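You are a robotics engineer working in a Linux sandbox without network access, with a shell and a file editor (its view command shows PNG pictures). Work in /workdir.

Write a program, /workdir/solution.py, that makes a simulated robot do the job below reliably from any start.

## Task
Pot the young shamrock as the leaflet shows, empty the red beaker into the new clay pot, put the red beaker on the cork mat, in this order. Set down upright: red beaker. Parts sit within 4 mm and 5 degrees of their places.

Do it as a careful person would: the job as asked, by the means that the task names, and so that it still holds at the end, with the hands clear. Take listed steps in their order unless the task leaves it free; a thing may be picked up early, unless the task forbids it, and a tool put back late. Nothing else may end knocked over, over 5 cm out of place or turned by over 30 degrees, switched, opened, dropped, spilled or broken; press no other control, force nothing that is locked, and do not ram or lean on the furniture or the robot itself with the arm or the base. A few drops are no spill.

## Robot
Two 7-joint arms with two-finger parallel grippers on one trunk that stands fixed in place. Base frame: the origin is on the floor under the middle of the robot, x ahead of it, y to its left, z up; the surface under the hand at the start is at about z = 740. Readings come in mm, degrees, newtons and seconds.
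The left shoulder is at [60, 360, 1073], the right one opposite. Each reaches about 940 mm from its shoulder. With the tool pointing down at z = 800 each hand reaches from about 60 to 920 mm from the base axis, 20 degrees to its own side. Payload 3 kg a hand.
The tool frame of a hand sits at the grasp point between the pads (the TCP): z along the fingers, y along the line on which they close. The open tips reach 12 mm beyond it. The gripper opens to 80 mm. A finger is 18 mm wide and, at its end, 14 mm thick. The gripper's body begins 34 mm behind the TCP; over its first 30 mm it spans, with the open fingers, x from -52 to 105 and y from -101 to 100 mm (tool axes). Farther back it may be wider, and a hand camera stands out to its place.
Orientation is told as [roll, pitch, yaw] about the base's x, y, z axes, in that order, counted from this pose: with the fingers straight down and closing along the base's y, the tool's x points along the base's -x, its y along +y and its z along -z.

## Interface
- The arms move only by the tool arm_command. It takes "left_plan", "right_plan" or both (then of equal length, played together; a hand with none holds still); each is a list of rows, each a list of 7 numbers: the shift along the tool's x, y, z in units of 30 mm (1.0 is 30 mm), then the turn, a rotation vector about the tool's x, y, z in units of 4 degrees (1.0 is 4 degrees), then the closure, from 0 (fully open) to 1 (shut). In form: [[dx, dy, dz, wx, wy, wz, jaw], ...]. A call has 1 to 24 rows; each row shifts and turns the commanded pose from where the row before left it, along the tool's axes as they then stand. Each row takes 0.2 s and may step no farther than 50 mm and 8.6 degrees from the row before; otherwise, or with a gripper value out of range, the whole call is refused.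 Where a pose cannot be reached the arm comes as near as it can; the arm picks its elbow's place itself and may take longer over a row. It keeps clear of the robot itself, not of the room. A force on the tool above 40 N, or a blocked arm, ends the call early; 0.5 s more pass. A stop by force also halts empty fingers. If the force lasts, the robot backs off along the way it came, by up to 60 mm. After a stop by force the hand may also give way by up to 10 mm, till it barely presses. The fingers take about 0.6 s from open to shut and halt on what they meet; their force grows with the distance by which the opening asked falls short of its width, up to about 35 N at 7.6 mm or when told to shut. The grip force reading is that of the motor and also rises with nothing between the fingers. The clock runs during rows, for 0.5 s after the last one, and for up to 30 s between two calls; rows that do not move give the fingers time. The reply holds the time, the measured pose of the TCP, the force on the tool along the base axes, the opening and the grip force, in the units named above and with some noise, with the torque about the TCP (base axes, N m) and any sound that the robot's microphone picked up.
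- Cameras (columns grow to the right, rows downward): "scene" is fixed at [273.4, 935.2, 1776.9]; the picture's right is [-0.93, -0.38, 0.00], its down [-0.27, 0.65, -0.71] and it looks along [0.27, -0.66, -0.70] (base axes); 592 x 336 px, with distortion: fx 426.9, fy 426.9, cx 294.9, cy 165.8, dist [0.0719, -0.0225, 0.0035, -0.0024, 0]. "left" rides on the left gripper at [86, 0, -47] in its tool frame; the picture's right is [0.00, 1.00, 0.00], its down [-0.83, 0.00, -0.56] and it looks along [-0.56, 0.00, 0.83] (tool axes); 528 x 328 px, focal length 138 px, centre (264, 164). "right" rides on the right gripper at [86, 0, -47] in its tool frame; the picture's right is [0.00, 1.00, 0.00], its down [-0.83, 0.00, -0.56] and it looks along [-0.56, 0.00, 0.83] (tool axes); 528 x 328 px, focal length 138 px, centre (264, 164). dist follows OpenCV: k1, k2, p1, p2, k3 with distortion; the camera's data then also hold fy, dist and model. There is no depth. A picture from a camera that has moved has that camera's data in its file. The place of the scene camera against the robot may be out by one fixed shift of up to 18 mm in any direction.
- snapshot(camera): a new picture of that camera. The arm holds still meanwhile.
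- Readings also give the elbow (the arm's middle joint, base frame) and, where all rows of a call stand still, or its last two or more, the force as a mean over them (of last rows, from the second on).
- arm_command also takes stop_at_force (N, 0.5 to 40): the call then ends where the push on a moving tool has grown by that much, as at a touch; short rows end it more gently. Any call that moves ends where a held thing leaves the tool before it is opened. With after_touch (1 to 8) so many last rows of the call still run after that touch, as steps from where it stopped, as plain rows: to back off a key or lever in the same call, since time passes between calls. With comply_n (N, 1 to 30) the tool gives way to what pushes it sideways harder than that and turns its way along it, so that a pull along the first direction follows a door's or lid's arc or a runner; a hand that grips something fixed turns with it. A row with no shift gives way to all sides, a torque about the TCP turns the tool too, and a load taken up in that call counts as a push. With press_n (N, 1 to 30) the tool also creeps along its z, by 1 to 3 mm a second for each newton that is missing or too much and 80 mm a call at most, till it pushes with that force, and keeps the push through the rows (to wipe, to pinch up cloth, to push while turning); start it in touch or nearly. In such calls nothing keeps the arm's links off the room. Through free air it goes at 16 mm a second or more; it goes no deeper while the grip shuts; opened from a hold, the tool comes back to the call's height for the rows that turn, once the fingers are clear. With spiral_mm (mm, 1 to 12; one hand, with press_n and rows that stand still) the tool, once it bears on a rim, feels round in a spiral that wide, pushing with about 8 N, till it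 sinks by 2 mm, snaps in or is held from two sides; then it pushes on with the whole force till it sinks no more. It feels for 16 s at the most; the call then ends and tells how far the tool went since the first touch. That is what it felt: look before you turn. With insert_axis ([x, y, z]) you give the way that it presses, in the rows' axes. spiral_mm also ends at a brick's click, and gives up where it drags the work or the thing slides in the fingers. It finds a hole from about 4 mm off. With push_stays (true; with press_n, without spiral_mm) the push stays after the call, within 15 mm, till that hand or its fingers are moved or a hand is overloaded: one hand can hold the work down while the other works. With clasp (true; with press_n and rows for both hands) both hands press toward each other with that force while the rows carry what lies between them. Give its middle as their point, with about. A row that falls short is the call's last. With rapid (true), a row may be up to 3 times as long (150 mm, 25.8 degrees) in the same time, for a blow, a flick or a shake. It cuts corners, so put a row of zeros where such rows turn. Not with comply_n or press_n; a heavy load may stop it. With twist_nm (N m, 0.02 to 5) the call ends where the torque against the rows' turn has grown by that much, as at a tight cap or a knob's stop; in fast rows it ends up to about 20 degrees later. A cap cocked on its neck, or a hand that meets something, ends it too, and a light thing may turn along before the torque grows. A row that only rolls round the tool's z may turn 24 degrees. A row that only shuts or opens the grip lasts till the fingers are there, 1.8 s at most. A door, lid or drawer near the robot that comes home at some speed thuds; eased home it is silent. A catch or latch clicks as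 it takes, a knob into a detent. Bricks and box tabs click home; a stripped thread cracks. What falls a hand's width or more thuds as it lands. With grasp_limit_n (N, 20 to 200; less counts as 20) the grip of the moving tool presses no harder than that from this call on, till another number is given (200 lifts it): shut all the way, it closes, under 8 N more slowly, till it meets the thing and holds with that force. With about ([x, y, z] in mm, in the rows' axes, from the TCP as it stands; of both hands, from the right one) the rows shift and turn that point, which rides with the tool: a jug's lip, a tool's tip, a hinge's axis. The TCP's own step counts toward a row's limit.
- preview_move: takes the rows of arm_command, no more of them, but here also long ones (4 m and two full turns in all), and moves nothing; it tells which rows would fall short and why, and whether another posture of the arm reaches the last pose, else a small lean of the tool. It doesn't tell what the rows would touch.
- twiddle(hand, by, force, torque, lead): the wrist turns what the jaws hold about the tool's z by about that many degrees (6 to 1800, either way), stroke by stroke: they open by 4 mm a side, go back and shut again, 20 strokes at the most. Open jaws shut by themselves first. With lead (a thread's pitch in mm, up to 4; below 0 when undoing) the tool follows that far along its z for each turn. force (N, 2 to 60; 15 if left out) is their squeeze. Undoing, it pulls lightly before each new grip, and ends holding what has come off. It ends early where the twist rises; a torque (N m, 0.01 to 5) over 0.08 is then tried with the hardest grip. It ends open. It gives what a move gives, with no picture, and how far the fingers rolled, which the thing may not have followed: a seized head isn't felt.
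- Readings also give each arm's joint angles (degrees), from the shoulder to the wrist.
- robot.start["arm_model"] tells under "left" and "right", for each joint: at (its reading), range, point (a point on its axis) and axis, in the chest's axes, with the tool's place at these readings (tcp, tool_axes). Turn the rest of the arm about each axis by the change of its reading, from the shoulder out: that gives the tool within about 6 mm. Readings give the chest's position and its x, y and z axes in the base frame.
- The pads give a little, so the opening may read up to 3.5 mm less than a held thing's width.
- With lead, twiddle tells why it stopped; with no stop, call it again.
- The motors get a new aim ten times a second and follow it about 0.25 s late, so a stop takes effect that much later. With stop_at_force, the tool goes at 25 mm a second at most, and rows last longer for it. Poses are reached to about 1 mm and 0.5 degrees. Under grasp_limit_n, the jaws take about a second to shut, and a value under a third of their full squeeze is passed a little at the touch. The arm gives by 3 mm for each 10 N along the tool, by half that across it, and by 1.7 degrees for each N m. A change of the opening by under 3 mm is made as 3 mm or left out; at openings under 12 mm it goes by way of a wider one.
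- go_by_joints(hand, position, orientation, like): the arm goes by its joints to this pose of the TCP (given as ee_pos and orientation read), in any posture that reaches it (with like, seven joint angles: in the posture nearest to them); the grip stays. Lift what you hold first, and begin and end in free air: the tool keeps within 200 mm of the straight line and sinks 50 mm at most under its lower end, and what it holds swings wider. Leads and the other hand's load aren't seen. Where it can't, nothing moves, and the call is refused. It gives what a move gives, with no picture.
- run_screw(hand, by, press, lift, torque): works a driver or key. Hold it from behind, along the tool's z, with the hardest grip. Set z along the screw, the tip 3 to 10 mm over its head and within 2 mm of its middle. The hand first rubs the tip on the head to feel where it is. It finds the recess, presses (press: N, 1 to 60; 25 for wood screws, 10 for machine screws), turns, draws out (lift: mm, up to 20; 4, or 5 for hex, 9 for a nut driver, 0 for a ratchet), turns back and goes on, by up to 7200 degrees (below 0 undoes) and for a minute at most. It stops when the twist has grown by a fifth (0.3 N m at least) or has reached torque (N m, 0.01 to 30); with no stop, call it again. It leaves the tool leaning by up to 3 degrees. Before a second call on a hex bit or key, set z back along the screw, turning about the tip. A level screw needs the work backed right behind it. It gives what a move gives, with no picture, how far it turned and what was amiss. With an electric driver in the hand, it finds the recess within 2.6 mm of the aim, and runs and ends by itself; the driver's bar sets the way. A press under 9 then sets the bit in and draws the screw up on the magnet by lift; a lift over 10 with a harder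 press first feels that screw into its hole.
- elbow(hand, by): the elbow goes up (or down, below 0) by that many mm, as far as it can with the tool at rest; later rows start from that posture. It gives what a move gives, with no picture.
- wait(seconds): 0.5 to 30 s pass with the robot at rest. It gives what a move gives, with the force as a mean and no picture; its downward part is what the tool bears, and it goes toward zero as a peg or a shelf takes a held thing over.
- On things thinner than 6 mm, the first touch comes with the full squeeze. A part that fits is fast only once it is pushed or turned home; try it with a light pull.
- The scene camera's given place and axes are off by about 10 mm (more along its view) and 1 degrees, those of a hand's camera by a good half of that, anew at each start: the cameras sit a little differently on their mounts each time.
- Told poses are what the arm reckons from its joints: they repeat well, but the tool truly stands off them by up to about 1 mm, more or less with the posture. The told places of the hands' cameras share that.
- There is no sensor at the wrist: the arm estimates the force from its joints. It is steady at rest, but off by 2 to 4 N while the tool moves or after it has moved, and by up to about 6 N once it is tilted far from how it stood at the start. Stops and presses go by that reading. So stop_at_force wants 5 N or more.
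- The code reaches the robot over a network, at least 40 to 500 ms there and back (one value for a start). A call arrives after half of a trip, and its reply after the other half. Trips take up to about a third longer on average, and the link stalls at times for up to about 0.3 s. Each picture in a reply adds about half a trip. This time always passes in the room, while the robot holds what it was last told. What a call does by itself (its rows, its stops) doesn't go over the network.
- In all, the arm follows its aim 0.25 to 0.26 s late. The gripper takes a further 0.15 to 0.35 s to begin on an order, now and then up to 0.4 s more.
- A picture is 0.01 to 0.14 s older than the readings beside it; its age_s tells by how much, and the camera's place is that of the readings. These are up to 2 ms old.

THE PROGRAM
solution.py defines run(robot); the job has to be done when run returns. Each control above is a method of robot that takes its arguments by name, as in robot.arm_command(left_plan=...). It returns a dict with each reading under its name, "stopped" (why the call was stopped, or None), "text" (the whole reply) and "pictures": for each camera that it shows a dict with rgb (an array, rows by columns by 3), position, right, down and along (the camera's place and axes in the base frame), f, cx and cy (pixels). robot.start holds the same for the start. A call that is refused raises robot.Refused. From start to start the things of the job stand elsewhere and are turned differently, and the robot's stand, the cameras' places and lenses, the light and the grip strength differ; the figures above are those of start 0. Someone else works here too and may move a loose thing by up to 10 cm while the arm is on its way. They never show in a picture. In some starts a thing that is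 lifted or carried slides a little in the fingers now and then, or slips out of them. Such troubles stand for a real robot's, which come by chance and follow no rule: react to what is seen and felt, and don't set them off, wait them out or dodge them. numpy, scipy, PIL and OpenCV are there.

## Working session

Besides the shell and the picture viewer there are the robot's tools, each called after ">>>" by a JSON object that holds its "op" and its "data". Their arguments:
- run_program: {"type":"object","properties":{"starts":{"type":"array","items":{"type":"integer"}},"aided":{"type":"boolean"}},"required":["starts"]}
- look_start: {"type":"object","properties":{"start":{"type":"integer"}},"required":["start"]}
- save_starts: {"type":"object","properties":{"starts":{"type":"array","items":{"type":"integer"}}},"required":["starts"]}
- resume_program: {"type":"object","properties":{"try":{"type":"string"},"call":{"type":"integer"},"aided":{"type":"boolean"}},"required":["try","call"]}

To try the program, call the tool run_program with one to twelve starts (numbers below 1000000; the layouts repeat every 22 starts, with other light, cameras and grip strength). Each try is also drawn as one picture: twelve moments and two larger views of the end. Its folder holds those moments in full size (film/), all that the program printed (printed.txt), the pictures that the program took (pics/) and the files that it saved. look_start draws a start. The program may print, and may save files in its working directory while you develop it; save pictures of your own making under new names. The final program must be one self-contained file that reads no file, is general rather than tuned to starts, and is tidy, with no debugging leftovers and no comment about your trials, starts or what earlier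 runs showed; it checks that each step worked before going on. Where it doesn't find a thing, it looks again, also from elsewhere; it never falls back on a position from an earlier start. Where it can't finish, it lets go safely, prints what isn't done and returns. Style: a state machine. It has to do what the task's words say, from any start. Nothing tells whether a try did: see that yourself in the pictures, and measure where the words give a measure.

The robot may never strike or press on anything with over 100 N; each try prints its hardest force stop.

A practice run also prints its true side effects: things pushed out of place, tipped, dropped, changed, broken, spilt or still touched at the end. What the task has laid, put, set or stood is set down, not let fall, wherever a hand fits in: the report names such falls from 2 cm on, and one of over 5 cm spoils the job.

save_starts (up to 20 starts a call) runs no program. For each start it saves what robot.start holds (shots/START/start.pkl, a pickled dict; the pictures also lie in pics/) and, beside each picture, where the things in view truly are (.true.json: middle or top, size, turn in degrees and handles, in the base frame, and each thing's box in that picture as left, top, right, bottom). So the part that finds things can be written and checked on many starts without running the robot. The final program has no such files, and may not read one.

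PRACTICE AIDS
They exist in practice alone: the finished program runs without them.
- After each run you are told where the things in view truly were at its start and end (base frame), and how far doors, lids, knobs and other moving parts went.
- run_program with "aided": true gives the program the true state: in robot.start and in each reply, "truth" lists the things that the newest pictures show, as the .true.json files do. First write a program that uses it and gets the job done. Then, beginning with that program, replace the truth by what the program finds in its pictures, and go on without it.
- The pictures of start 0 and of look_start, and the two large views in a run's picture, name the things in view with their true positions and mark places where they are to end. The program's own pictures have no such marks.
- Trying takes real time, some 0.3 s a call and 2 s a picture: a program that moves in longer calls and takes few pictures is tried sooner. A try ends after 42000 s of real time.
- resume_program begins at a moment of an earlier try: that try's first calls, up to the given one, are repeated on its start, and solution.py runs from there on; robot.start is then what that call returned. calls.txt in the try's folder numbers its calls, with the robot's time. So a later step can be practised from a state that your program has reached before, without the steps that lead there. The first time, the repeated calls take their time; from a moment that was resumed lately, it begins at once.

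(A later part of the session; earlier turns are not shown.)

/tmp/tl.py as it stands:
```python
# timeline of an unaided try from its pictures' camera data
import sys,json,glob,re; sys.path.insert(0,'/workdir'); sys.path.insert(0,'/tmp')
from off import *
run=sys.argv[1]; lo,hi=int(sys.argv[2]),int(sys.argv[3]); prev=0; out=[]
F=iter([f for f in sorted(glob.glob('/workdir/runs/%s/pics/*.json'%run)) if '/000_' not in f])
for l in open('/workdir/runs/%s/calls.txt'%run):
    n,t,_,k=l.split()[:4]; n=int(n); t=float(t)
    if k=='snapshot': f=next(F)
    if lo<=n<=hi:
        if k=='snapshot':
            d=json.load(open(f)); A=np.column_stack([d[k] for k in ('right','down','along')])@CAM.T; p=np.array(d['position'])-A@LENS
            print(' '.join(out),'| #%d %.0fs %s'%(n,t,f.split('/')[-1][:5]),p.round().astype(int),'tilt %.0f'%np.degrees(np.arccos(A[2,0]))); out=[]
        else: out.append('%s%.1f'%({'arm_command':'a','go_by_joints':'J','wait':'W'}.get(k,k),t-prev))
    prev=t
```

>>> {"op": "run_program", "data": {"starts": [1052,1053,1054,1055,1056,1057]}}

```text
start 1052: the program ran to its end; ended at 761 s after 407 calls; force stops 0; side effects: none; picture: runs/157_start1052/film.png
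truly, at the start (base frame, mm): wooden pot stand middle [814.0, -247.0, 750.0], turned -133.0 degrees; yellow name label middle [640.0, -245.0, 769.0], turned -90.0 degrees; glazed saucer middle [633.0, 99.0, 753.0], turned -139.0 degrees; new clay pot middle [841.0, 67.0, 783.0], turned 111.0 degrees; drainage disc middle [771.0, 415.0, 746.0], turned -7.0 degrees; coir disc middle [633.0, 260.0, 747.0], turned 78.0 degrees; young shamrock middle [563.0, -259.0, 763.0], turned -8.0 degrees; red beaker middle [588.0, -88.0, 810.0], turned -42.0 degrees; cork mat top [605.0, -371.0, 745.0], turned -87.0 degrees; fourth young leaf tuft middle [545.0, -278.0, 836.0], turned to 0.0 degrees (shut -45.0, open 60.0); fifth young leaf tuft middle [576.0, -284.0, 834.0], turned to 0.0 degrees (shut -45.0, open 60.0); third young leaf tuft middle [540.0, -249.0, 838.0], turned to 0.0 degrees (shut -45.0, open 60.0); first young leaf tuft middle [592.0, -255.0, 830.0], turned to 0.0 degrees (shut -45.0, open 60.0); second young leaf tuft middle [566.0, -232.0, 834.0], turned to 0.0 degrees (shut -45.0, open 60.0); cork mat middle [605.0, -371.0, 743.0], turned -87.0 degrees; little label block middle [640.0, -245.0, 750.0], turned -90.0 degrees
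truly, at the end (base frame, mm): wooden pot stand middle [814.0, -247.0, 750.0], turned -133.0 degrees; yellow name label middle [749.0, -188.0, 769.0], turned -133.0 degrees; glazed saucer middle [826.0, -259.0, 759.0], turned -180.0 degrees; new clay pot middle [826.0, -259.0, 795.0], turned 81.0 degrees; drainage disc middle [827.0, -258.0, 765.0], turned -84.0 degrees; young shamrock middle [827.0, -259.0, 807.0], turned -122.0 degrees; red beaker middle [605.0, -371.0, 816.0], turned -35.0 degrees; cork mat top [605.0, -371.0, 745.0], turned -87.0 degrees; cork mat middle [605.0, -371.0, 743.0], turned -87.0 degrees
truly, parts that move: fourth young leaf tuft turns from -45 (shut) to 60 (open) degrees: 0 at the start, 0 to 0 on the way, 0 at the end; fifth young leaf tuft turns from -45 (shut) to 60 (open) degrees: 0 at the start, -32.1 to 0 on the way, -0.4 at the end; third young leaf tuft turns from -45 (shut) to 60 (open) degrees: 0 at the start, -0.3 to 0 on the way, -0.3 at the end; first young leaf tuft turns from -45 (shut) to 60 (open) degrees: 0 at the start, -1.5 to 0 on the way, -0.6 at the end; second young leaf tuft turns from -45 (shut) to 60 (open) degrees: 0 at the start, -17.7 to 0 on the way, -0.6 at the end

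start 1053: the program ran to its end; ended at 354 s after 197 calls; force stops 0; side effects: none; picture: runs/157_start1053/film.png
truly, at the start (base frame, mm): wooden pot stand middle [766.0, 30.0, 750.0], turned -2.0 degrees; yellow name label middle [616.0, -68.0, 769.0], turned -73.0 degrees; glazed saucer middle [581.0, 285.0, 753.0], turned -114.0 degrees; new clay pot middle [802.0, 271.0, 783.0], turned -66.0 degrees; drainage disc middle [566.0, 469.0, 746.0], turned 144.0 degrees; coir disc middle [919.0, 421.0, 747.0], turned 4.0 degrees; young shamrock middle [877.0, -241.0, 763.0], turned 70.0 degrees; red beaker middle [754.0, -204.0, 810.0], turned -40.0 degrees; cork mat top [777.0, -384.0, 745.0], turned -10.0 degrees; second young leaf tuft middle [851.0, -232.0, 834.0], turned to 0.0 degrees (shut -45.0, open 60.0); third young leaf tuft middle [861.0, -262.0, 838.0], turned to 0.0 degrees (shut -45.0, open 60.0); first young leaf tuft middle [879.0, -212.0, 830.0], turned to 0.0 degrees (shut -45.0, open 60.0); fourth young leaf tuft middle [891.0, -263.0, 836.0], turned to 0.0 degrees (shut -45.0, open 60.0); fifth young leaf tuft middle [903.0, -234.0, 834.0], turned to 0.0 degrees (shut -45.0, open 60.0); little label block middle [616.0, -68.0, 750.0], turned -73.0 degrees
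truly, at the end (base frame, mm): wooden pot stand middle [766.0, 30.0, 750.0], turned -2.0 degrees; yellow name label middle [616.0, -68.0, 769.0], turned -73.0 degrees; glazed saucer middle [767.0, 46.0, 759.0], turned -148.0 degrees; new clay pot middle [767.0, 47.0, 795.0], turned -80.0 degrees; coir disc middle [768.0, 45.0, 777.0], turned -25.0 degrees; young shamrock middle [790.0, -151.0, 768.0], turned 64.0 degrees; red beaker middle [717.0, -204.0, 810.0], turned -43.0 degrees; cork mat top [777.0, -384.0, 745.0], turned -10.0 degrees
truly, parts that move: second young leaf tuft turns from -45 (shut) to 60 (open) degrees: 0 at the start, -21.9 to 0 on the way, -2.8 at the end; third young leaf tuft turns from -45 (shut) to 60 (open) degrees: 0 at the start, -6.1 to 1.3 on the way, -6.1 at the end; first young leaf tuft turns from -45 (shut) to 60 (open) degrees: 0 at the start, -3.4 to 0 on the way, -3.4 at the end; fourth young leaf tuft turns from -45 (shut) to 60 (open) degrees: 0 at the start, -12.1 to 0 on the way, -7.9 at the end; fifth young leaf tuft turns from -45 (shut) to 60 (open) degrees: 0 at the start, -1.7 to 0 on the way, -1.7 at the end
Stopped: cannot find the shamrock
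shamrock: not done
label: not done
soil: not done
beaker: not done

start 1054: the program ran to its end; ended at 724 s after 365 calls; force stops 0; side effects: none; picture: runs/157_start1054/film.png
truly, at the start (base frame, mm): wooden pot stand middle [770.0, 21.0, 750.0], turned 105.0 degrees; yellow name label middle [630.0, -148.0, 769.0], turned -67.0 degrees; glazed saucer middle [631.0, 238.0, 753.0], turned 103.0 degrees; new clay pot middle [842.0, 262.0, 783.0], turned -101.0 degrees; drainage disc middle [567.0, 405.0, 746.0], turned 18.0 degrees; coir disc middle [696.0, 391.0, 747.0], turned -16.0 degrees; young shamrock middle [827.0, -150.0, 763.0], turned 113.0 degrees; red beaker middle [718.0, -236.0, 810.0], turned 0.0 degrees; cork mat top [608.0, -316.0, 745.0], turned -79.0 degrees; little label block middle [630.0, -148.0, 750.0], turned -67.0 degrees; second young leaf tuft middle [801.0, -162.0, 834.0], turned to 0.0 degrees (shut -45.0, open 60.0)
truly, at the end (base frame, mm): wooden pot stand middle [731.0, 43.0, 750.0], turned 131.0 degrees; yellow name label middle [797.0, 100.0, 769.0], turned 132.0 degrees; glazed saucer middle [719.0, 32.0, 759.0], turned 70.0 degrees; new clay pot middle [720.0, 32.0, 795.0], turned -90.0 degrees; young shamrock middle [719.0, 33.0, 807.0], turned 158.0 degrees; red beaker middle [610.0, -316.0, 816.0], turned -19.0 degrees; cork mat top [608.0, -316.0, 745.0], turned -79.0 degrees; cork mat middle [608.0, -316.0, 743.0], turned -79.0 degrees
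truly, parts that move: second young leaf tuft turns from -45 (shut) to 60 (open) degrees: 0 at the start, -17 to 0 on the way, -0.7 at the end; first young leaf tuft turns from -45 (shut) to 60 (open) degrees: 0 at the start, -1.3 to 0 on the way, -0.6 at the end; fifth young leaf tuft turns from -45 (shut) to 60 (open) degrees: 0 at the start, -31.5 to 0 on the way, -0.5 at the end; third young leaf tuft turns from -45 (shut) to 60 (open) degrees: 0 at the start, 0 to 0 on the way, -0 at the end; fourth young leaf tuft turns from -45 (shut) to 60 (open) degrees: 0 at the start, 0 to 0 on the way, 0 at the end

start 1055: the program ran to its end; ended at 875 s after 456 calls; force stops 0; side effects: none; picture: runs/157_start1055/film.png
truly, at the start (base frame, mm): wooden pot stand middle [764.0, -71.0, 750.0], turned -89.0 degrees; yellow name label middle [631.0, -218.0, 769.0], turned -63.0 degrees; glazed saucer middle [657.0, 156.0, 753.0], turned -86.0 degrees; new clay pot middle [839.0, 196.0, 783.0], turned -105.0 degrees; drainage disc middle [592.0, 296.0, 746.0], turned 154.0 degrees; coir disc middle [905.0, 375.0, 747.0], turned -97.0 degrees; young shamrock middle [779.0, -325.0, 763.0], turned -88.0 degrees; red beaker middle [744.0, -236.0, 810.0], turned -176.0 degrees; cork mat top [597.0, -356.0, 745.0], turned 6.0 degrees; fourth young leaf tuft middle [757.0, -310.0, 836.0], turned to 0.0 degrees (shut -45.0, open 60.0); fifth young leaf tuft middle [757.0, -341.0, 834.0], turned to 0.0 degrees (shut -45.0, open 60.0); cork mat middle [597.0, -356.0, 743.0], turned 6.0 degrees; third young leaf tuft middle [786.0, -300.0, 838.0], turned to 0.0 degrees (shut -45.0, open 60.0); little label block middle [631.0, -218.0, 750.0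], turned -63.0 degrees; first young leaf tuft middle [788.0, -353.0, 830.0], turned to 0.0 degrees (shut -45.0, open 60.0); second young leaf tuft middle [807.0, -323.0, 834.0], turned to 0.0 degrees (shut -45.0, open 60.0)
truly, at the end (base frame, mm): wooden pot stand middle [764.0, -71.0, 750.0], turned -89.0 degrees; yellow name label middle [676.0, -73.0, 769.0], turned -89.0 degrees; glazed saucer middle [780.0, -71.0, 759.0], turned -130.0 degrees; new clay pot middle [779.0, -70.0, 795.0], turned -122.0 degrees; young shamrock middle [779.0, -70.0, 807.0], turned -83.0 degrees; red beaker middle [598.0, -357.0, 816.0], turned -4.0 degrees; cork mat top [597.0, -356.0, 745.0], turned 6.0 degrees; cork mat middle [597.0, -356.0, 743.0], turned 6.0 degrees
truly, parts that move: fourth young leaf tuft turns from -45 (shut) to 60 (open) degrees: 0 at the start, 0 to 0.1 on the way, 0.1 at the end; fifth young leaf tuft turns from -45 (shut) to 60 (open) degrees: 0 at the start, -29.2 to 0 on the way, -0.3 at the end; third young leaf tuft turns from -45 (shut) to 60 (open) degrees: 0 at the start, -0.1 to 0 on the way, 0 at the end; first young leaf tuft turns from -45 (shut) to 60 (open) degrees: 0 at the start, -1.5 to 0 on the way, -0.5 at the end; second young leaf tuft turns from -45 (shut) to 60 (open) degrees: 0 at the start, -20 to 0 on the way, -0.5 at the end

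start 1056: the program ran to its end; ended at 785 s after 404 calls; force stops 0; side effects: none; picture: runs/157_start1056/film.png
truly, at the start (base frame, mm): wooden pot stand middle [799.0, -62.0, 750.0], turned -110.0 degrees; yellow name label middle [611.0, -185.0, 769.0], turned -66.0 degrees; glazed saucer middle [638.0, 170.0, 753.0], turned -9.0 degrees; new clay pot middle [815.0, 155.0, 783.0], turned -90.0 degrees; drainage disc middle [842.0, 308.0, 746.0], turned -101.0 degrees; coir disc middle [613.0, 445.0, 747.0], turned 102.0 degrees; young shamrock middle [736.0, -260.0, 763.0], turned -36.0 degrees; red beaker middle [878.0, -312.0, 810.0], turned -62.0 degrees; cork mat top [658.0, -388.0, 745.0], turned 8.0 degrees; fourth young leaf tuft middle [711.0, -268.0, 836.0], turned to 0.0 degrees (shut -45.0, open 60.0); third young leaf tuft middle [720.0, -239.0, 838.0], turned to 0.0 degrees (shut -45.0, open 60.0); fifth young leaf tuft middle [735.0, -287.0, 834.0], turned to 0.0 degrees (shut -45.0, open 60.0); second young leaf tuft middle [752.0, -237.0, 834.0], turned to 0.0 degrees (shut -45.0, open 60.0); first young leaf tuft middle [764.0, -270.0, 830.0], turned to 0.0 degrees (shut -45.0, open 60.0); little label block middle [611.0, -185.0, 750.0], turned -66.0 degrees
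truly, at the end (base frame, mm): wooden pot stand middle [797.0, -61.0, 750.0], turned -123.0 degrees; yellow name label middle [723.0, -14.0, 769.0], turned -122.0 degrees; glazed saucer middle [810.0, -71.0, 759.0], turned -24.0 degrees; new clay pot middle [810.0, -70.0, 795.0], turned -89.0 degrees; young shamrock middle [811.0, -70.0, 807.0], turned -1.0 degrees; red beaker middle [658.0, -389.0, 816.0], turned 170.0 degrees; cork mat top [658.0, -388.0, 745.0], turned 8.0 degrees
truly, parts that move: fourth young leaf tuft turns from -45 (shut) to 60 (open) degrees: 0 at the start, -11.2 to 0 on the way, -0.6 at the end; third young leaf tuft turns from -45 (shut) to 60 (open) degrees: 0 at the start, 0 to 0.1 on the way, 0 at the end; fifth young leaf tuft turns from -45 (shut) to 60 (open) degrees: 0 at the start, 0 to 0 on the way, -0 at the end; second young leaf tuft turns from -45 (shut) to 60 (open) degrees: 0 at the start, -21.9 to 0 on the way, -0.6 at the end; first young leaf tuft turns from -45 (shut) to 60 (open) degrees: 0 at the start, -0.7 to 0 on the way, -0.6 at the end

start 1057: the program ran to its end; ended at 645 s after 344 calls; force stops 0; side effects: none; picture: runs/157_start1057/film.png
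truly, at the start (base frame, mm): wooden pot stand middle [815.0, -55.0, 750.0], turned -97.0 degrees; yellow name label middle [632.0, -222.0, 769.0], turned -104.0 degrees; glazed saucer middle [592.0, 110.0, 753.0], turned 177.0 degrees; new clay pot middle [826.0, 201.0, 783.0], turned -81.0 degrees; drainage disc middle [592.0, 293.0, 746.0], turned -47.0 degrees; coir disc middle [780.0, 340.0, 747.0], turned 86.0 degrees; young shamrock middle [804.0, -223.0, 763.0], turned 8.0 degrees; red beaker middle [842.0, -348.0, 810.0], turned -130.0 degrees; cork mat top [652.0, -360.0, 745.0], turned 30.0 degrees
truly, at the end (base frame, mm): wooden pot stand middle [790.0, -71.0, 750.0], turned -97.0 degrees; yellow name label middle [704.0, -60.0, 769.0], turned -97.0 degrees; glazed saucer middle [805.0, -73.0, 759.0], turned 172.0 degrees; new clay pot middle [804.0, -73.0, 795.0], turned -92.0 degrees; young shamrock middle [807.0, -72.0, 807.0], turned 20.0 degrees; red beaker middle [651.0, -361.0, 816.0], turned 128.0 degrees; cork mat top [652.0, -360.0, 745.0], turned 30.0 degrees
truly, parts that move: second young leaf tuft turns from -45 (shut) to 60 (open) degrees: 0 at the start, -21.8 to 0 on the way, -0.5 at the end; third young leaf tuft turns from -45 (shut) to 60 (open) degrees: 0 at the start, 0 to 1.2 on the way, 0.6 at the end; first young leaf tuft turns from -45 (shut) to 60 (open) degrees: 0 at the start, -1.4 to 0 on the way, -0.7 at the end; fourth young leaf tuft turns from -45 (shut) to 60 (open) degrees: 0 at the start, -12.8 to 0 on the way, -0.5 at the end; fifth young leaf tuft turns from -45 (shut) to 60 (open) degrees: 0 at the start, 0 to 0 on the way, 0 at the end
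```

```bash
cd /workdir && cat runs/157_start1053/printed.txt; ls runs/157_start1053/pics | tail -30; python3 /tmp/tl.py 157_start1053 140 200
```

```text
Stopped: cannot find the shamrock
shamrock: not done
label: not done
soil: not done
beaker: not done
186_right.json
186_right.png
190_right.json
190_right.png
197_right.json
197_right.png
199_right.json
199_right.png
201_right.json
201_right.png
206_left.json
206_left.png
208_left.json
208_left.png
210_left.json
210_left.png
212_left.json
212_left.png
214_left.json
214_left.png
219_right.json
219_right.png
221_right.json
221_right.png
223_right.json
223_right.png
225_right.json
225_right.png
228_right.json
228_right.png
a2.2 a1.2 a1.1 a1.2 a1.2 a1.2 a2.0 a2.8 J2.6 a1.0 a1.7 | #151 276s 179_r [ 729 -255  990] tilt 63
a4.8 | #153 281s 182_r [ 861 -267  893] tilt 114
a1.7 | #155 283s 184_r [ 866 -259  872] tilt 113
a1.7 | #157 284s 186_r [ 870 -254  851] tilt 113
a1.1 a2.9 a1.5 | #161 290s 190_r [ 870 -255  876] tilt 113
a3.8 a1.2 a1.2 a2.0 a4.8 | #167 303s 197_r [ 697   -6 1101] tilt 90
a2.7 | #169 306s 199_r [ 740  -71 1100] tilt 90
a3.9 | #171 310s 201_r [ 781 -110  916] tilt 76
a1.7 J3.2 a2.2 | #175 317s 206_l [ 649  328 1021] tilt 82
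a3.0 | #177 320s 208_l [712 329 982] tilt 75
a2.7 | #179 323s 210_l [ 670   39 1012] tilt 75
a3.3 | #181 326s 212_l [741  63 979] tilt 80
a3.7 | #183 330s 214_l [635 159 981] tilt 102
a1.2 J2.0 a3.0 | #187 336s 219_r [ 649 -333 1023] tilt 82
a3.1 | #189 340s 221_r [ 712 -329  983] tilt 75
a2.7 | #191 342s 223_r [ 669  -42 1014] tilt 76
a3.3 | #193 346s 225_r [739 -65 981] tilt 80
a4.5 | #195 350s 228_r [ 635 -160  982] tilt 102
```

View /workdir/runs/157_start1053/film.png

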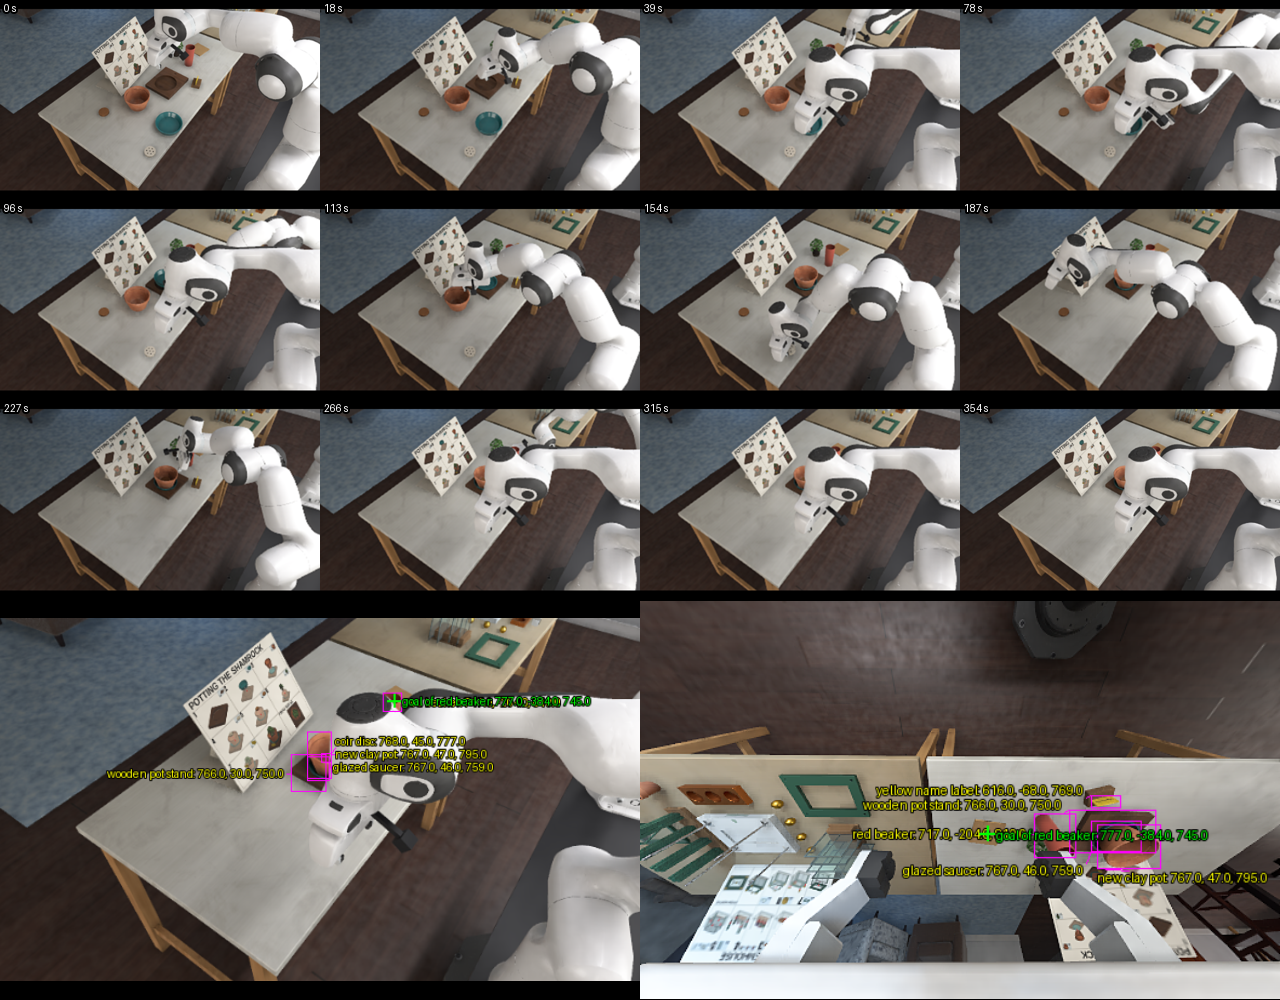

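```bash
cd /workdir && cat /tmp/sheet.py; python3 /tmp/sheet.py 157_start1053 186 190 197 199 201 210 212 221 223 225 228 214; sed -n 155,175p runs/157_start1053/calls.txt | cut -c1-220
```

```text
import sys,glob
from PIL import Image, ImageDraw
import numpy as np
cols=4; sc=.75; ims=[]
for a in sys.argv[1:]:
    if a.startswith('cols='): cols=int(a[5:])
    elif a.startswith('s='): sc=float(a[2:])
    elif '_start' in a: run=a
    else:
        F=sorted(glob.glob('/workdir/runs/%s/pics/*.png'%run))
        f=F[int(a)] if a[0]=='-' else [f for f in F if f.split('/')[-1].startswith('%03d'%int(a))][0]
        im=Image.open(f).convert('RGB').rotate(180); im=Image.fromarray((255*(np.array(im)/255)**.7).astype(np.uint8)).resize((int(528*sc),int(328*sc)),Image.LANCZOS)
        ImageDraw.Draw(im).text((3,3),run[-4:]+' '+f.split('/')[-1][:5],fill=(0,0,255)); ims.append(im)
w,h=ims[0].size; W=Image.new('RGB',(cols*w,h*((len(ims)+cols-1)//cols)))
for k,im in enumerate(ims): W.paste(im,(k%cols*w,k//cols*h))
W.save('/workdir/tmp/a.png')
155 282.6 s snapshot
156 284.3 s arm_command
157 284.4 s snapshot
158 285.5 s arm_command
159 288.4 s arm_command
160 289.9 s arm_command
161 290.0 s snapshot
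162 293.8 s arm_command
163 295.0 s arm_command
164 296.2 s arm_command
165 298.2 s arm_command
166 303.0 s arm_command
167 303.1 s snapshot
168 305.8 s arm_command
169 305.8 s snapshot
170 309.7 s arm_command
171 309.8 s snapshot
172 311.5 s arm_command
173 314.7 s go_by_joints
174 316.9 s arm_command
175 317.0 s snapshot
```

View /workdir/tmp/a.png

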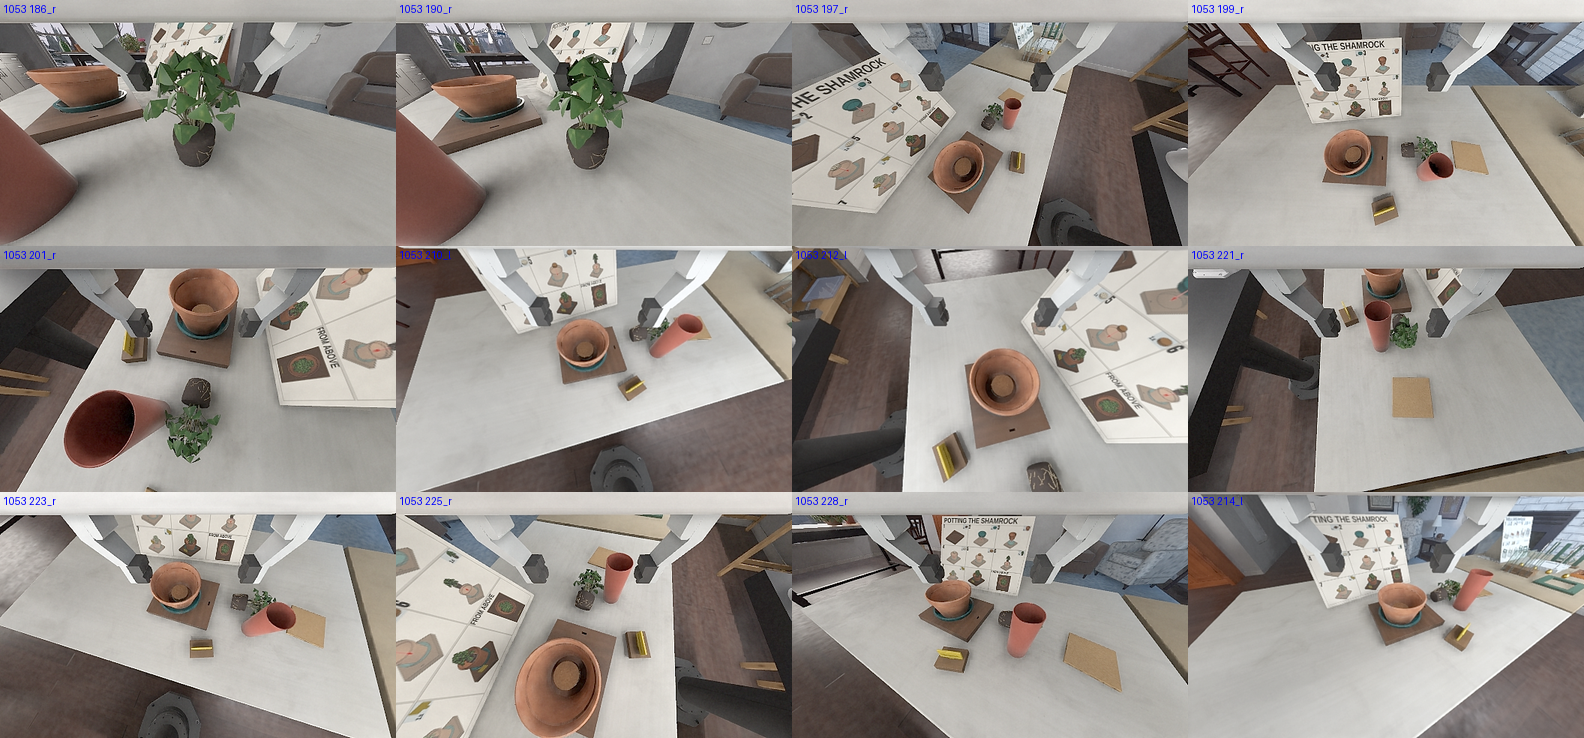

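```bash
cd /workdir && cat src/00_head.py src/50_job.py
```

```text
"""Pot the young shamrock as the leaflet shows, pour the soil in, and put the beaker on the cork mat.

The leaflet's order is: saucer into the stand, pot, drainage disc, coir disc, shamrock, and the label into its slot.

The job is a state machine (class Job). It rests on a model of the things on the table (World), on pictures of the
hand cameras that keep this model up to date (View), on functions that plan grips and paths in it, and on the two
arms (Arm). Lengths are in mm and angles in degrees, joint angles in radians. A pose is a 4 x 4 matrix in the base
frame; the pose of a thing is that of the middle of its foot.
"""
from collections import Counter, namedtuple
from itertools import product

import cv2
import numpy as np
from scipy.ndimage import map_coordinates, maximum_filter1d
from scipy.spatial.transform import Rotation

# ---------------------------------------------------------------------------------------------------- geometry

TABLE = 740.0
UP = np.array([0.0, 0.0, 1.0])
POINTING_DOWN = np.diag([-1.0, 1.0, -1.0])


def heading(azimuth):
    """The level unit vector at this azimuth."""
    return np.array([np.cos(np.radians(azimuth)), np.sin(np.radians(azimuth)), 0.0])


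def bearing(vector):
    """The azimuth of a vector."""
    return np.degrees(np.arctan2(vector[1], vector[0]))


def wrapped(angle):
    return (angle + 180.0) % 360.0 - 180.0


def frame(position=(0.0, 0.0, 0.0), axes=np.eye(3)):
    pose = np.eye(4)
    pose[:3, :3], pose[:3, 3] = axes, position
    return pose


def turning(vector):
    """The rotation matrix of a rotation vector."""
    return Rotation.from_rotvec(np.radians(vector)).as_matrix()


def upright(x=0.0, y=0.0, z=0.0, yaw=0.0):
    return frame((x, y, z), turning(UP * yaw))


def shifted(pose, offset):
    return frame(offset) @ pose


def backed(pose, distance):
    """A tool pose, drawn back along the fingers."""
    return pose @ frame((0.0, 0.0, -distance))


def inverse(pose):
    return np.linalg.inv(pose)


def place_of(pose):
    return pose[..., :3, 3]


def yaw_of(pose):
    return bearing(pose[:3, 0])


def apply(pose, points):
    """Points given in a frame, or in each of a stack of frames, as seen from outside."""
    return points @ np.swapaxes(pose[..., :3, :3], -1, -2) + pose[..., None, :3, 3]


def turn_between(first, second):
    """The rotation vector that leads from one pose to another, in the axes of the first."""
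    return np.degrees(Rotation.from_matrix(first[:3, :3].T @ second[:3, :3]).as_rotvec())


def apart(first, second):
    """The distance and the angle between two poses."""
    return np.linalg.norm(place_of(first) - place_of(second)), np.linalg.norm(turn_between(first, second))


def blend(first, second, share):
    return frame(place_of(first) + share * (place_of(second) - place_of(first)),
                 first[:3, :3] @ turning(share * turn_between(first, second)))


def leaning(azimuth, lean, camera_up=False):
    """Tool axes with the fingers leaning from straight down toward an azimuth; the jaws close level."""
    ahead, angle = heading(azimuth), np.radians(lean)
    along = np.sin(angle) * ahead - np.cos(angle) * UP
    camera = (np.cos(angle) * ahead + np.sin(angle) * UP) * (1 if camera_up else -1)
    return np.column_stack([camera, np.cross(along, camera), along])


def unit(vectors):
    return vectors / np.maximum(np.linalg.norm(vectors, axis=-1, keepdims=True), 1e-9)


# --------------------------------------------------------------------------------------------------------- job

STEPS = ("saucer", "pot", "drainage disc", "coir disc", "shamrock", "label", "soil", "soil", "beaker")

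# What each part is aimed at while it is carried. The beaker hides its goals, so it goes by the last look at them.
BEARERS = {"saucer": ["stand"], "pot": ["stand", "saucer"], "drainage disc": ["stand", "pot"],
           "coir disc": ["stand", "pot"], "shamrock": ["stand", "pot"], "label": ["stand"], "soil": [], "beaker": []}

# How far a thing may sit from its place, how near those are brought that can be corrected, and in how many tries.
TOLERANCE, NEARLY, PATIENCE = 4.0, 20.0, 6
AIMS = {"saucer": 2.0, "pot": 2.2, "drainage disc": 2.5, "coir disc": 2.2, "shamrock": 2.0, "label": 2.5, "beaker": 3.0}

# How far off its place a disc leaves no room for a nudge between itself and the wall, and may still lie in the pot.
CRAMPED, POTTED = 8.0, 50.0

# The soil is poured from the robot's side, and shoves the upper parts in the pot away from it by so much.
SHOVES = {"coir disc": 0.4, "shamrock": 0.8}

# Where the left camera surveys the table from, with the hand's azimuth and lean; the right one mirrors it.
SURVEY = (((570, 330, 1080), 0, -8), ((700, 400, 1050), -80, -15), ((600, 60, 1080), -15, -15),
          ((720, -10, 1040), 75, -10), ((550, 200, 1010), -25, 12))
CLOSE_UPS = ((-50, 110, 180), (0, 0, 200), (-50, -110, 180))
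PARKED = (430.0, 480.0, 1120.0)
LANDMARKS = ("saucer", "pot", "beaker", "stand", "mat")
TALL = ("saucer", "pot", "shamrock", "label", "beaker")

# The tool's axes that an empty hand may choose from.
STANCES = [leaning(azimuth, lean) for azimuth in range(0, 360, 20) for lean in (-28, -14, 0, 14)]

# Where the label's stem feels for its slot, along and across it.
DABS = ((0, 0), (0, 1.8), (0, -1.8), (0, 3.6), (0, -3.6), (2.5, 0), (-2.5, 0))

# The force that counts as a touch, and the darkness of soil.
TOUCH, SOIL = 7.0, 0.967


class Stuck(Exception):
    """The job cannot go on."""


class Job:
    """The state machine. Each state is a method that returns the next state."""

    def __init__(self, robot):
        self.robot, self.readings = robot, dict(robot.start)
        self.arms = [Arm(robot, side, self.readings) for side in ("left", "right")]
        self.cameras = {arm: Camera() for arm in self.arms}
        self.world, self.ground, self.doubted = World(), None, set()
        self.todo, self.flaws = list(STEPS), []
        self.tries, self.alarms, self.stumbles, self.pours = Counter(), Counter(), 0, []
        self.arm = self.name = self.transfer = self.asides = self.held = self.delivery = None

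    def run(self):
        state = self.survey
        try:
            while state:
                state = state()
        except (Stuck, self.robot.Refused) as reason:
            print("Stopped:", reason)
            self.give_up()
        for arm in self.arms:
            self.park(arm)
        for line in self.flaws + [step + ": not done" for step in dict.fromkeys(self.todo)]:
            print(line)

    # States

    def survey(self):
        """Look over the table with both hands, calibrate their cameras and find every thing."""
        views = self.sweep()
        for camera in self.cameras.values():
            camera.white = learn_white([view for view in views if view.camera is camera])
        for name in LANDMARKS:
            self.world[name] = search(name, views, self.world, margin=12)[0]
        fit(views, self.world, dict.fromkeys(LANDMARKS, RESTING), (8, 6, 4, 3, 2, 1.5), tuple(self.cameras.values()))
        missing = [name for name in [*SEARCHES, "drainage disc"] if name != "block" and not self.find(name, views)]
        for name in missing:
            self.world.pop(name, None)
        for name in missing:
            if name != "leaflet" and not self.seek(name):
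                raise Stuck("cannot find the " + name)
        turns = [self.world["stand"] @ upright(yaw=yaw) for yaw in (0, 180)]
        self.world["stand"] = max(turns, key=lambda pose: darkness(views, self.world, apply(pose, SLOT[None])))
        self.ground = cv2.convexHull(np.vstack([apply(pose, SHAPES[name].skin)[:, :2]
                                                for name, pose in self.world.items()]).astype(np.float32))
        if not self.examine("shamrock"):
            self.doubted.add("shamrock")
        return self.locate

    def locate(self):
        """Find again whatever is not where it was thought to be; what bears other things comes first."""
        while self.doubted:
            name = min(self.doubted, key=list(SHAPES).index)
            potted = name in DISCS and name in self.stack()
            if not (potted and self.examine(name, "stand") or self.seek(name)):
                raise Stuck("cannot find the " + name)
            self.doubted.remove(name)
        return self.judge

    def judge(self):
        """A step is done when its thing has been seen in its place; one that is nearly there is tried again."""
        step, miss = self.todo[0], self.miss()
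        final = miss < NEARLY and self.tries[step] >= PATIENCE
        if miss < (TOLERANCE if final else AIMS.get(step, TOLERANCE)):
            self.todo.pop(0)
        elif final:
            self.flaws.append("%s: %.0f mm off its place" % (self.todo.pop(0), miss))
        return self.choose if self.todo else self.review

    def choose(self):
        """Plan the next transfer: the next step itself, or one that makes room for it."""
        step = self.todo[0]
        self.tries[step] += 1
        if self.tries[step] > 2 * PATIENCE:
            raise Stuck("too many tries at the " + step)
        if step == "saucer" and self.miss() < NEARLY:
            return self.press
        name, goals = self.task()
        self.transfer = self.plan(name, goals) or self.miss() > TOLERANCE and self.plan(name, goals, daring=True)
        if not self.transfer:
            if self.miss() > NEARLY:
                raise Stuck("no way to handle the " + step)
            self.tries[step] = PATIENCE
            return self.judge
        self.arm, self.name = self.transfer.arm, self.transfer.name
        self.asides = None if self.transfer.goals is goals else self.transfer.goals
        self.world[self.name] = self.transfer.start
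        return self.approach

    def approach(self):
        """Bring the open jaws round the thing by stages, looking at each whether it is still there."""
        arm, name, grip = self.arm, self.name, self.transfer.grip
        before, opening = backed(grip, STANDOFF), HANDLING[name].gap
        rise = max(0.0, SHAPES[name].height + 12 - apply(before, gripper_points(opening))[:, 2].min())
        stages = densified([shifted(before, UP * rise), before, grip][int(rise < 5):], step=30)
        if not self.travel(arm, self.world[name] @ stages[0], self.transfer.joints, opening):
            return self.recover
        for stage in [*stages[1:], grip]:
            view = self.look(arm)
            self.watch(view)
            if (self.doubted or not self.confirm(name, view, faint=stage is grip)
                    or not arm.follow([self.world[name] @ stage], step=10, stop_at_force=TOUCH)):
                return self.recover
        return self.grasp

    def grasp(self):
        """Close the jaws and lift; their opening and the camera tell whether the thing is held."""
        arm, handling = self.arm, HANDLING[self.name]
        arm.set_jaws(0, grasp_limit_n=handling.squeeze)
        if not handling.widths[0] < arm.opening < handling.widths[1]:
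            return self.recover
        self.held, self.stumbles = inverse(arm.pose) @ self.world[self.name], 0
        if arm.follow([shifted(arm.pose, UP * 24)], step=8) and self.weigh_up(self.look(arm)):
            return self.carry
        return self.recover

    def carry(self):
        """Take the thing to just above its goal, and correct that by sight until both agree."""
        arm, name = self.arm, self.name
        bearers = BEARERS[self.todo[0]] if self.asides is None else ["block"] * (name == "label")
        for looks in range(6):
            if self.todo[0] == "soil" and self.asides is None and self.slid():
                return self.divert
            start = arm.pose @ self.held
            goals = self.task()[1] if self.asides is None else self.asides
            self.delivery = plan_delivery(arm, name, start, goals, self.world)
            if not self.delivery:
                return self.divert
            if not arm.follow(self.delivery.path @ inverse(self.held), step=25, turn=5):
                return self.recover
            end = self.delivery.path[-1]
            distance, angle = apart(start, shifted(end, UP * (start - end)[2, 3]))
            if looks == 5 or looks and distance < 2.5 and angle < 2:
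                uses = {"label": self.nudge, "pot": self.dump, "beaker": self.pour}
                return self.set_down if goals.shape[1] == 1 else uses[name]
            view = self.look(arm)
            if not self.weigh_up(view):
                return self.recover
            if not all(self.confirm(bearer, view) for bearer in bearers):
                if not self.seek(bearers[0]):
                    self.doubted.add(bearers[0])
                    return self.divert
                if "block" in bearers or name == "saucer" and not self.workable():
                    return self.divert

    def divert(self):
        """Head for a free spot: the thing has served its turn, or this grip will not do for its goal."""
        self.stumbles += 1
        self.asides = self.free_places()
        return self.carry if self.stumbles <= 6 else self.recover

    def press(self):
        """Jiggle the saucer home with the fingertips. One that is wedged aslant looks shifted toward its high side."""
        saucer = self.world["saucer"] = upright(*place_of(self.world["saucer"])[:2], self.seat()[2, 3])
        above = place_of(saucer) + 34 * heading(bearing(place_of(saucer - self.seat()))) + UP * 22
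        if self.go_to(np.array([backed(frame(above, axes), 12) for axes in STANCES]), opening=4):
            self.arm.follow([shifted(self.arm.pose, UP * -24)], step=1.5, stop_at_force=TOUCH)
            self.arm.follow([shifted(self.arm.pose, UP * -8)], step=0.6, shake=4.0)
            self.arm.follow([shifted(self.arm.pose, UP * STANDOFF)], step=10)
        self.name, self.asides = "saucer", None
        self.tries["saucer"] += PATIENCE // 2
        return self.check

    def nudge(self):
        """Lower the label's stem behind a disc, push, and draw back the same way."""
        arm = self.arm
        above, behind, home = np.array([self.delivery.path[-1], *self.delivery.goal]) @ inverse(self.held)
        if arm.follow([behind], step=5, stop_at_force=TOUCH):
            arm.follow([home], step=1)
            arm.follow([behind], step=2)
        self.doubted.add(self.todo[0])
        return self.divert if arm.follow([above], step=10) else self.recover

    def dump(self):
        """Shake the discs out of the pot onto the table, and start afresh from the pot."""
        tools = self.delivery.goal @ inverse(self.held)
        dumped = (self.arm.follow(tools[:-2], step=15, turn=4) and self.arm.follow(tools[-2:], linger=10, shake=4.0)
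                  and self.arm.follow(shifted(tools[::-1], UP * 60), step=15, turn=4))
        for disc in DISCS[:DISCS.index(self.todo[0]) + 1]:
            self.world[disc] = upright(*place_of(self.delivery.goal[0])[:2], TABLE)
            self.doubted.add(disc)
        self.todo, self.asides = list(STEPS[STEPS.index("pot"):]), None
< truncated lines 329-411 >
... in ("saucer", "label") else self.world[STEPS[STEPS.index(step) - 1]]
        return shifted(seat, place_of(below - seat) * (1, 1, 0) / 3)

    def stack(self):
        """The stand and the parts that it bears, from the bottom up."""
        return ["stand"] + [part for part, seat in SEATS.items()
                            if part in self.world and apart(self.world[part], self.world["stand"] @ seat)[0] < NEARLY]

    def workable(self):
        return workable(self.arms, self.world, self.world["stand"])

    def miss(self):
        """How far the thing of the present step is from its place."""
        step = self.todo[0]
        return np.inf if step == "soil" else np.linalg.norm(place_of(self.world[step] - self.seat()))

    def task(self):
        """The thing to take in hand for the present step, and its goals."""
        step = self.todo[0]
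        if step == "soil":
            return "beaker", pourings(self.world, *self.pours[-1:])
        if step in DISCS and self.miss() < NEARLY:
            return "label", nudgings(step, self.world[step], self.seat())
        return step, seatings(step, self.seat())

    def plan(self, name, goals, daring=False):
        """A transfer toward the goals. An awkward stand is moved first, and a disc that defies nudges is dumped."""
        step, arms, world, ground = self.todo[0], self.arms, self.world, self.ground
        for arm in arms:
            arm.daring = daring
        awkward = step == "saucer" and self.tries[step] < PATIENCE and not self.workable()
        astray = step in DISCS and TOLERANCE < self.miss() < POTTED and self.tries["dump"] < 3
        stubborn = astray and (self.miss() > CRAMPED or self.tries[step] >= PATIENCE)
        loose = [thing for thing in reversed(self.todo) if thing not in ("soil", "label")]
        return (awkward and plan_stand(arms, world, ground)
                or stubborn and plan_dump(arms, world, ground)
                or plan_step(arms, name, goals, world, ground, loose)
                or astray and not stubborn and plan_dump(arms, world, ground))

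    def free_places(self):
        """The goals of putting the held thing aside; the label stands only in its block."""
        if self.name == "label":
            return placings("label", shifted(self.world["block"], UP * LABEL_RISE))
        world = self.world.moved(self.name, self.arm.pose @ self.held)
        return np.concatenate([spins(frame(spot))[:, None]
                               for spot in spread_spots([self.arm], self.name, world, self.ground, False)])

    # Looking

    def look(self, arm):
        picture = self.robot.snapshot(camera=arm.side)["pictures"][arm.side]
        load = World({self.name: arm.pose @ self.held} if self.held is not None and arm is self.arm else {})
        return View(picture, self.cameras[arm], arm.pose, arm.opening, load)

    def sweep(self):
        """Pictures of the whole table."""
        views = []
        for arm in self.arms:
            for eye, azimuth, lean in SURVEY:
                axes = leaning(azimuth * arm.outward, lean)
                tool = frame(np.multiply(eye, (1, arm.outward, 1)) - axes @ LENS, axes)
                self.travel(arm, tool, arm.chain.solve(tool[None])[0][0])
                views.append(self.look(arm))
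        return views

    def look_from(self, eye, target):
        """A picture from a given place, as a list that is empty if no hand gets there."""
        tools = [frame(eye - axes @ LENS, axes) for axes in STANCES if (axes @ GAZE) @ unit(target - eye) > 0.925]
        return [self.look(self.arm)] if self.go_to(np.array(tools)) else []

    def find(self, name, views, region=TABLE_REGION, base=TABLE):
        """Search the views for a thing that stands at some height. True if it is found."""
        if name == "drainage disc":
            result = fit_holes(views, region, frame(UP * base))
            found = result.support > 0.65
        else:
            pose, score = search(name, views, self.world, LEAFLET_REGION if name == "leaflet" else region, base)
            pose = shifted(pose, UP * LABEL_RISE * (name == "label" and base == TABLE))
            result = fit(views, self.world.moved(name, pose), {name: RESTING})[name]
            found = score > 0.3 and (result.support > SURE or name in ("shamrock", "leaflet"))
        if found:
            self.note(name, result.pose)
        return found

    def note(self, name, pose):
        """Enter a thing's new pose, and take along what it bears or belongs to."""
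        if name in ("stand", "block") and name in self.world:
            pose = pose @ upright(yaw=180 * (abs(wrapped(yaw_of(pose) - yaw_of(self.world[name]))) > 90))
        if name in ROUND and name in self.world:
            pose = pose @ upright(yaw=yaw_of(self.world[name]) - yaw_of(pose))
        if name in self.world and "stand" in self.world and name in (stack := self.stack()):
            change = pose @ inverse(self.world[name])
            self.world.update({part: change @ self.world[part] for part in stack[stack.index(name):]})
        if name == "label" and (name not in self.world or apart(self.world[name], self.world["block"])[0] < 10):
            self.world["block"] = shifted(pose, UP * -LABEL_RISE)
        self.world[name] = pose

    def confirm(self, name, view, faint=False):
        """False if a view shows that a thing is not where it is thought to be; else its pose is refined."""
        result = measure(name, view, self.world.without(*view.load))
        if result.count < FEW or name == "shamrock" and result.pose[2, 3] > TABLE + 20:
            return True
        near = np.linalg.norm(place_of(result.pose - self.world[name])) < 7
        if near and result.support > (0.7 if name == "stand" else SURE):
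            # Seen at a slant, holes tell too little of their distance to go by.
            self.note(name, self.world[name] if name == "drainage disc" else result.pose)
            return True
        return near and faint and result.support > GONE or not self.alarm(name)

    def alarm(self, name):
        """Whether to heed a view that misses a thing: one found again and again in one step is just hard to see."""
        self.alarms[len(self.todo), name] += 1
        return self.alarms[len(self.todo), name] <= 2

    def watch(self, view):
        """Doubt the tall things on the table that a view shows to be gone."""
        for name in set(TALL) - set(self.stack()) - {self.name}:
            if np.linalg.norm(place_of(self.world[name]) - view.eye) < 400:
                result = fit_leaves(view, self.world) if name == "shamrock" else measure(name, view, self.world)
                if result.count >= FEW and result.support < GONE and self.alarm(name):
                    self.doubted.add(name)

    def examine(self, name, *bearers):
        """Measure a thing, and those that bear it, from close above; the list of views is empty if it is not there."""
        foot = place_of(self.world[name])
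        eye = foot + UP * (FOLIAGE_EYE if name == "shamrock" else SHAPES[name].height + 190)
        for view in self.look_from(eye - 130 * self.world[name][:3, 1] * (name == "label"), foot):
            self.watch(view)
            self.doubted.update(bearer for bearer in bearers if not self.confirm(bearer, view))
            result = (fit_foliage(view, self.world[name]) if name == "shamrock"
                      else measure(name, view, self.world, RESTING))
            if result.support > SURE:
                self.note(name, result.pose)
                return [view]
        return []

    def seek(self, name):
        """Look for a thing round its last place, then all over the table. True if it is found."""
        def found(views, region, base=TABLE):
            if name in ROUND:
                return self.inspect(name, views, region)
            return self.find(name, views, region, base) and (name != "shamrock" or self.examine(name))

        if name in self.world:
            views, last = [], self.world[name]
            for side in (1, -1):
                views += self.look_round(place_of(last), side)
                familiar = views and name != "shamrock" and (name not in ROUND or name in self.stack())
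                result = familiar and measure(name, views[-1], self.world)
                if result and result.count >= FEW and result.support > 0.75:
                    # A glance past a load is too coarse for small corrections.
                    if self.held is None or np.linalg.norm(place_of(result.pose - last)) > 5:
                        self.note(name, result.pose)
                    return True
            if views and (last[2, 3] > TABLE + 3 and found(views, surroundings(last, 140), last[2, 3])
                          or found(views, surroundings(last, 240))):
                return True
        return self.held is None and found(self.sweep(), TABLE_REGION)

    def inspect(self, name, views, region):
        """Look closely, from three sides, at the likeliest place of a round thing. True if it is there."""
        place = place_of(fit_holes(views, region, frame(UP * TABLE)).pose if name == "drainage disc"
                         else search(name, views, World(), region)[0])
        views = [view for eye in CLOSE_UPS for view in self.look_from(place + eye + UP * SHAPES[name].height, place)]
        result = views and fit_fallen(name, views, self.world.without(name, *self.doubted), place)
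        if result and result.support > 0.65:
            self.note(name, result.pose)
        return result and result.support > 0.65

    def look_round(self, target, side):
        """A picture of a place from one side, as a list that is empty if no hand gets there."""
        if self.held is None:
            return self.look_from(target + (-130, 70 * side, 320), target)
        arm = self.arm
        delivery = plan_peek(arm, self.name, arm.pose @ self.held, target, side, self.world)
        return [self.look(arm)] if delivery and arm.follow(delivery.path @ inverse(self.held)) else []

    def weigh_up(self, view):
        """Measure how the thing sits in the hand. False if it is not there."""
        name, handling = self.name, HANDLING[self.name]
        if not self.holding():
            return False
        # The shamrock hangs loosely, and stands up on its foot again when it is let go.
        pivot = view.load[name] if name == "shamrock" else view.tool
        result = fit_brim(view) if name == "beaker" else measure(name, view, view.load, handling.play, pivot)
        # The label may be seen at so flat an angle that only a clear slide tells more than the grip does.
        if result.support > SURE and (name != "label" or apart(result.pose, view.load[name])[0] > 3):
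            standing = upright(*place_of(result.pose), yaw_of(view.load[name]))
            self.held = inverse(view.tool) @ (standing if name == "shamrock" else result.pose)
        return True

    def slid(self):
        """Whether the thing has moved far from where it was gripped."""
        return apart(self.held, inverse(self.transfer.grip))[0] > 4

    # Moving

    def go_to(self, tools, opening=80):
        """Take either empty hand to one of some poses. True if one got there."""
        for arm in sorted(self.arms, key=lambda arm: (arm is not self.arm, -arm.outward * tools[0, 1, 3])):
            choice = plan_pose(arm, tools, opening, self.world)
            if choice and self.travel(arm, *choice, opening):
                return True
        return False

    def travel(self, arm, tool, joints, opening=80):
        """Take an empty hand to a pose, straight if that is free and else from above. True if it got there."""
        for other in self.arms:
            if other is not arm:
                self.park(other)
        self.arm, arm.closure = arm, 1 - opening / 80
        way = densified([arm.pose, tool])
        posture = passable(arm, arm.joints, way, self.world)
        if (posture is None or posture_change(posture, joints) > 0.8
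                or self.world.clearance(way, gripper_points(80), 40.0).min() < 25):
            high = aloft(tool)
            arm.follow([aloft(arm.pose)])
            posture = passable(arm, joints, [tool, high], World())
            if posture is None or not arm.swing(high, posture):
                return False
            return arm.follow([shifted(tool, UP * min(90, (high - tool)[2, 3]))]) and arm.follow(
                [tool], step=8, stop_at_force=TOUCH)
        return arm.follow([tool], step=45, turn=8)

    def feel_for_slot(self, tool):
        """Dab the label's stem round its slot. The tool's goal, moved over to where the stem went in; or None."""
        arm = self.arm
        for dab in DABS:
            aim = shifted(tool, self.delivery.goal[0, :3, :2] @ dab)
            arm.follow([shifted(aim, UP * 18)], step=5)
            arm.follow([shifted(aim, UP * 8)], step=1.5, stop_at_force=TOUCH - 1)
            if not self.holding() or (arm.pose - tool)[2, 3] < 11:
                return shifted(tool, place_of(arm.pose - tool) * (1, 1, 0))
            arm.follow([shifted(arm.pose, UP * 5)], step=5)
        return None

    def park(self, arm):
        tool = frame(np.multiply(PARKED, (1, arm.outward, 1)), POINTING_DOWN)
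        if apart(arm.pose, tool)[0] > 20:
            arm.follow([aloft(arm.pose)])
            arm.swing(tool, arm.chain.solve(tool[None])[0][0])

    def release(self):
        """Open the jaws and draw back."""
        for opening in HANDLING[self.name].release if self.arm.closure == 1 else ():
            self.arm.set_jaws(opening)
        self.held = None
        self.arm.follow([backed(self.arm.pose, STANDOFF)], step=10)

    def let_go(self):
        """Lower whatever is still held until it rests or the open hand would fit no deeper, and release it."""
        arm, name = self.arm, self.name
        if self.held is not None:
            load = arm.pose @ self.held
            self.world[name] = self.world.settled(name, load)
            if self.holding():
                way = densified([arm.pose, shifted(arm.pose, UP * (self.world[name] - load)[2, 3])], step=3)
                gaps = self.world.without(name).clearance(way, gripper_points(HANDLING[name].release[-1]))
                arm.follow([way[np.append(gaps[1:] < 1, True).argmax()]], step=5, stop_at_force=TOUCH)
        self.release()

    def holding(self):
        return (self.held is not None and not self.arm.slipped
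                and self.arm.opening > HANDLING[self.name].widths[0] - 2)

    def give_up(self):
        """Put whatever is still held down on a free spot."""
        if self.holding():
            load = self.arm.pose @ self.held
            delivery = plan_delivery(self.arm, self.name, load, self.free_places(), self.world)
            if delivery:
                self.arm.follow(delivery.path @ inverse(self.held))
            self.let_go()


def run(robot):
    Job(robot).run()
```

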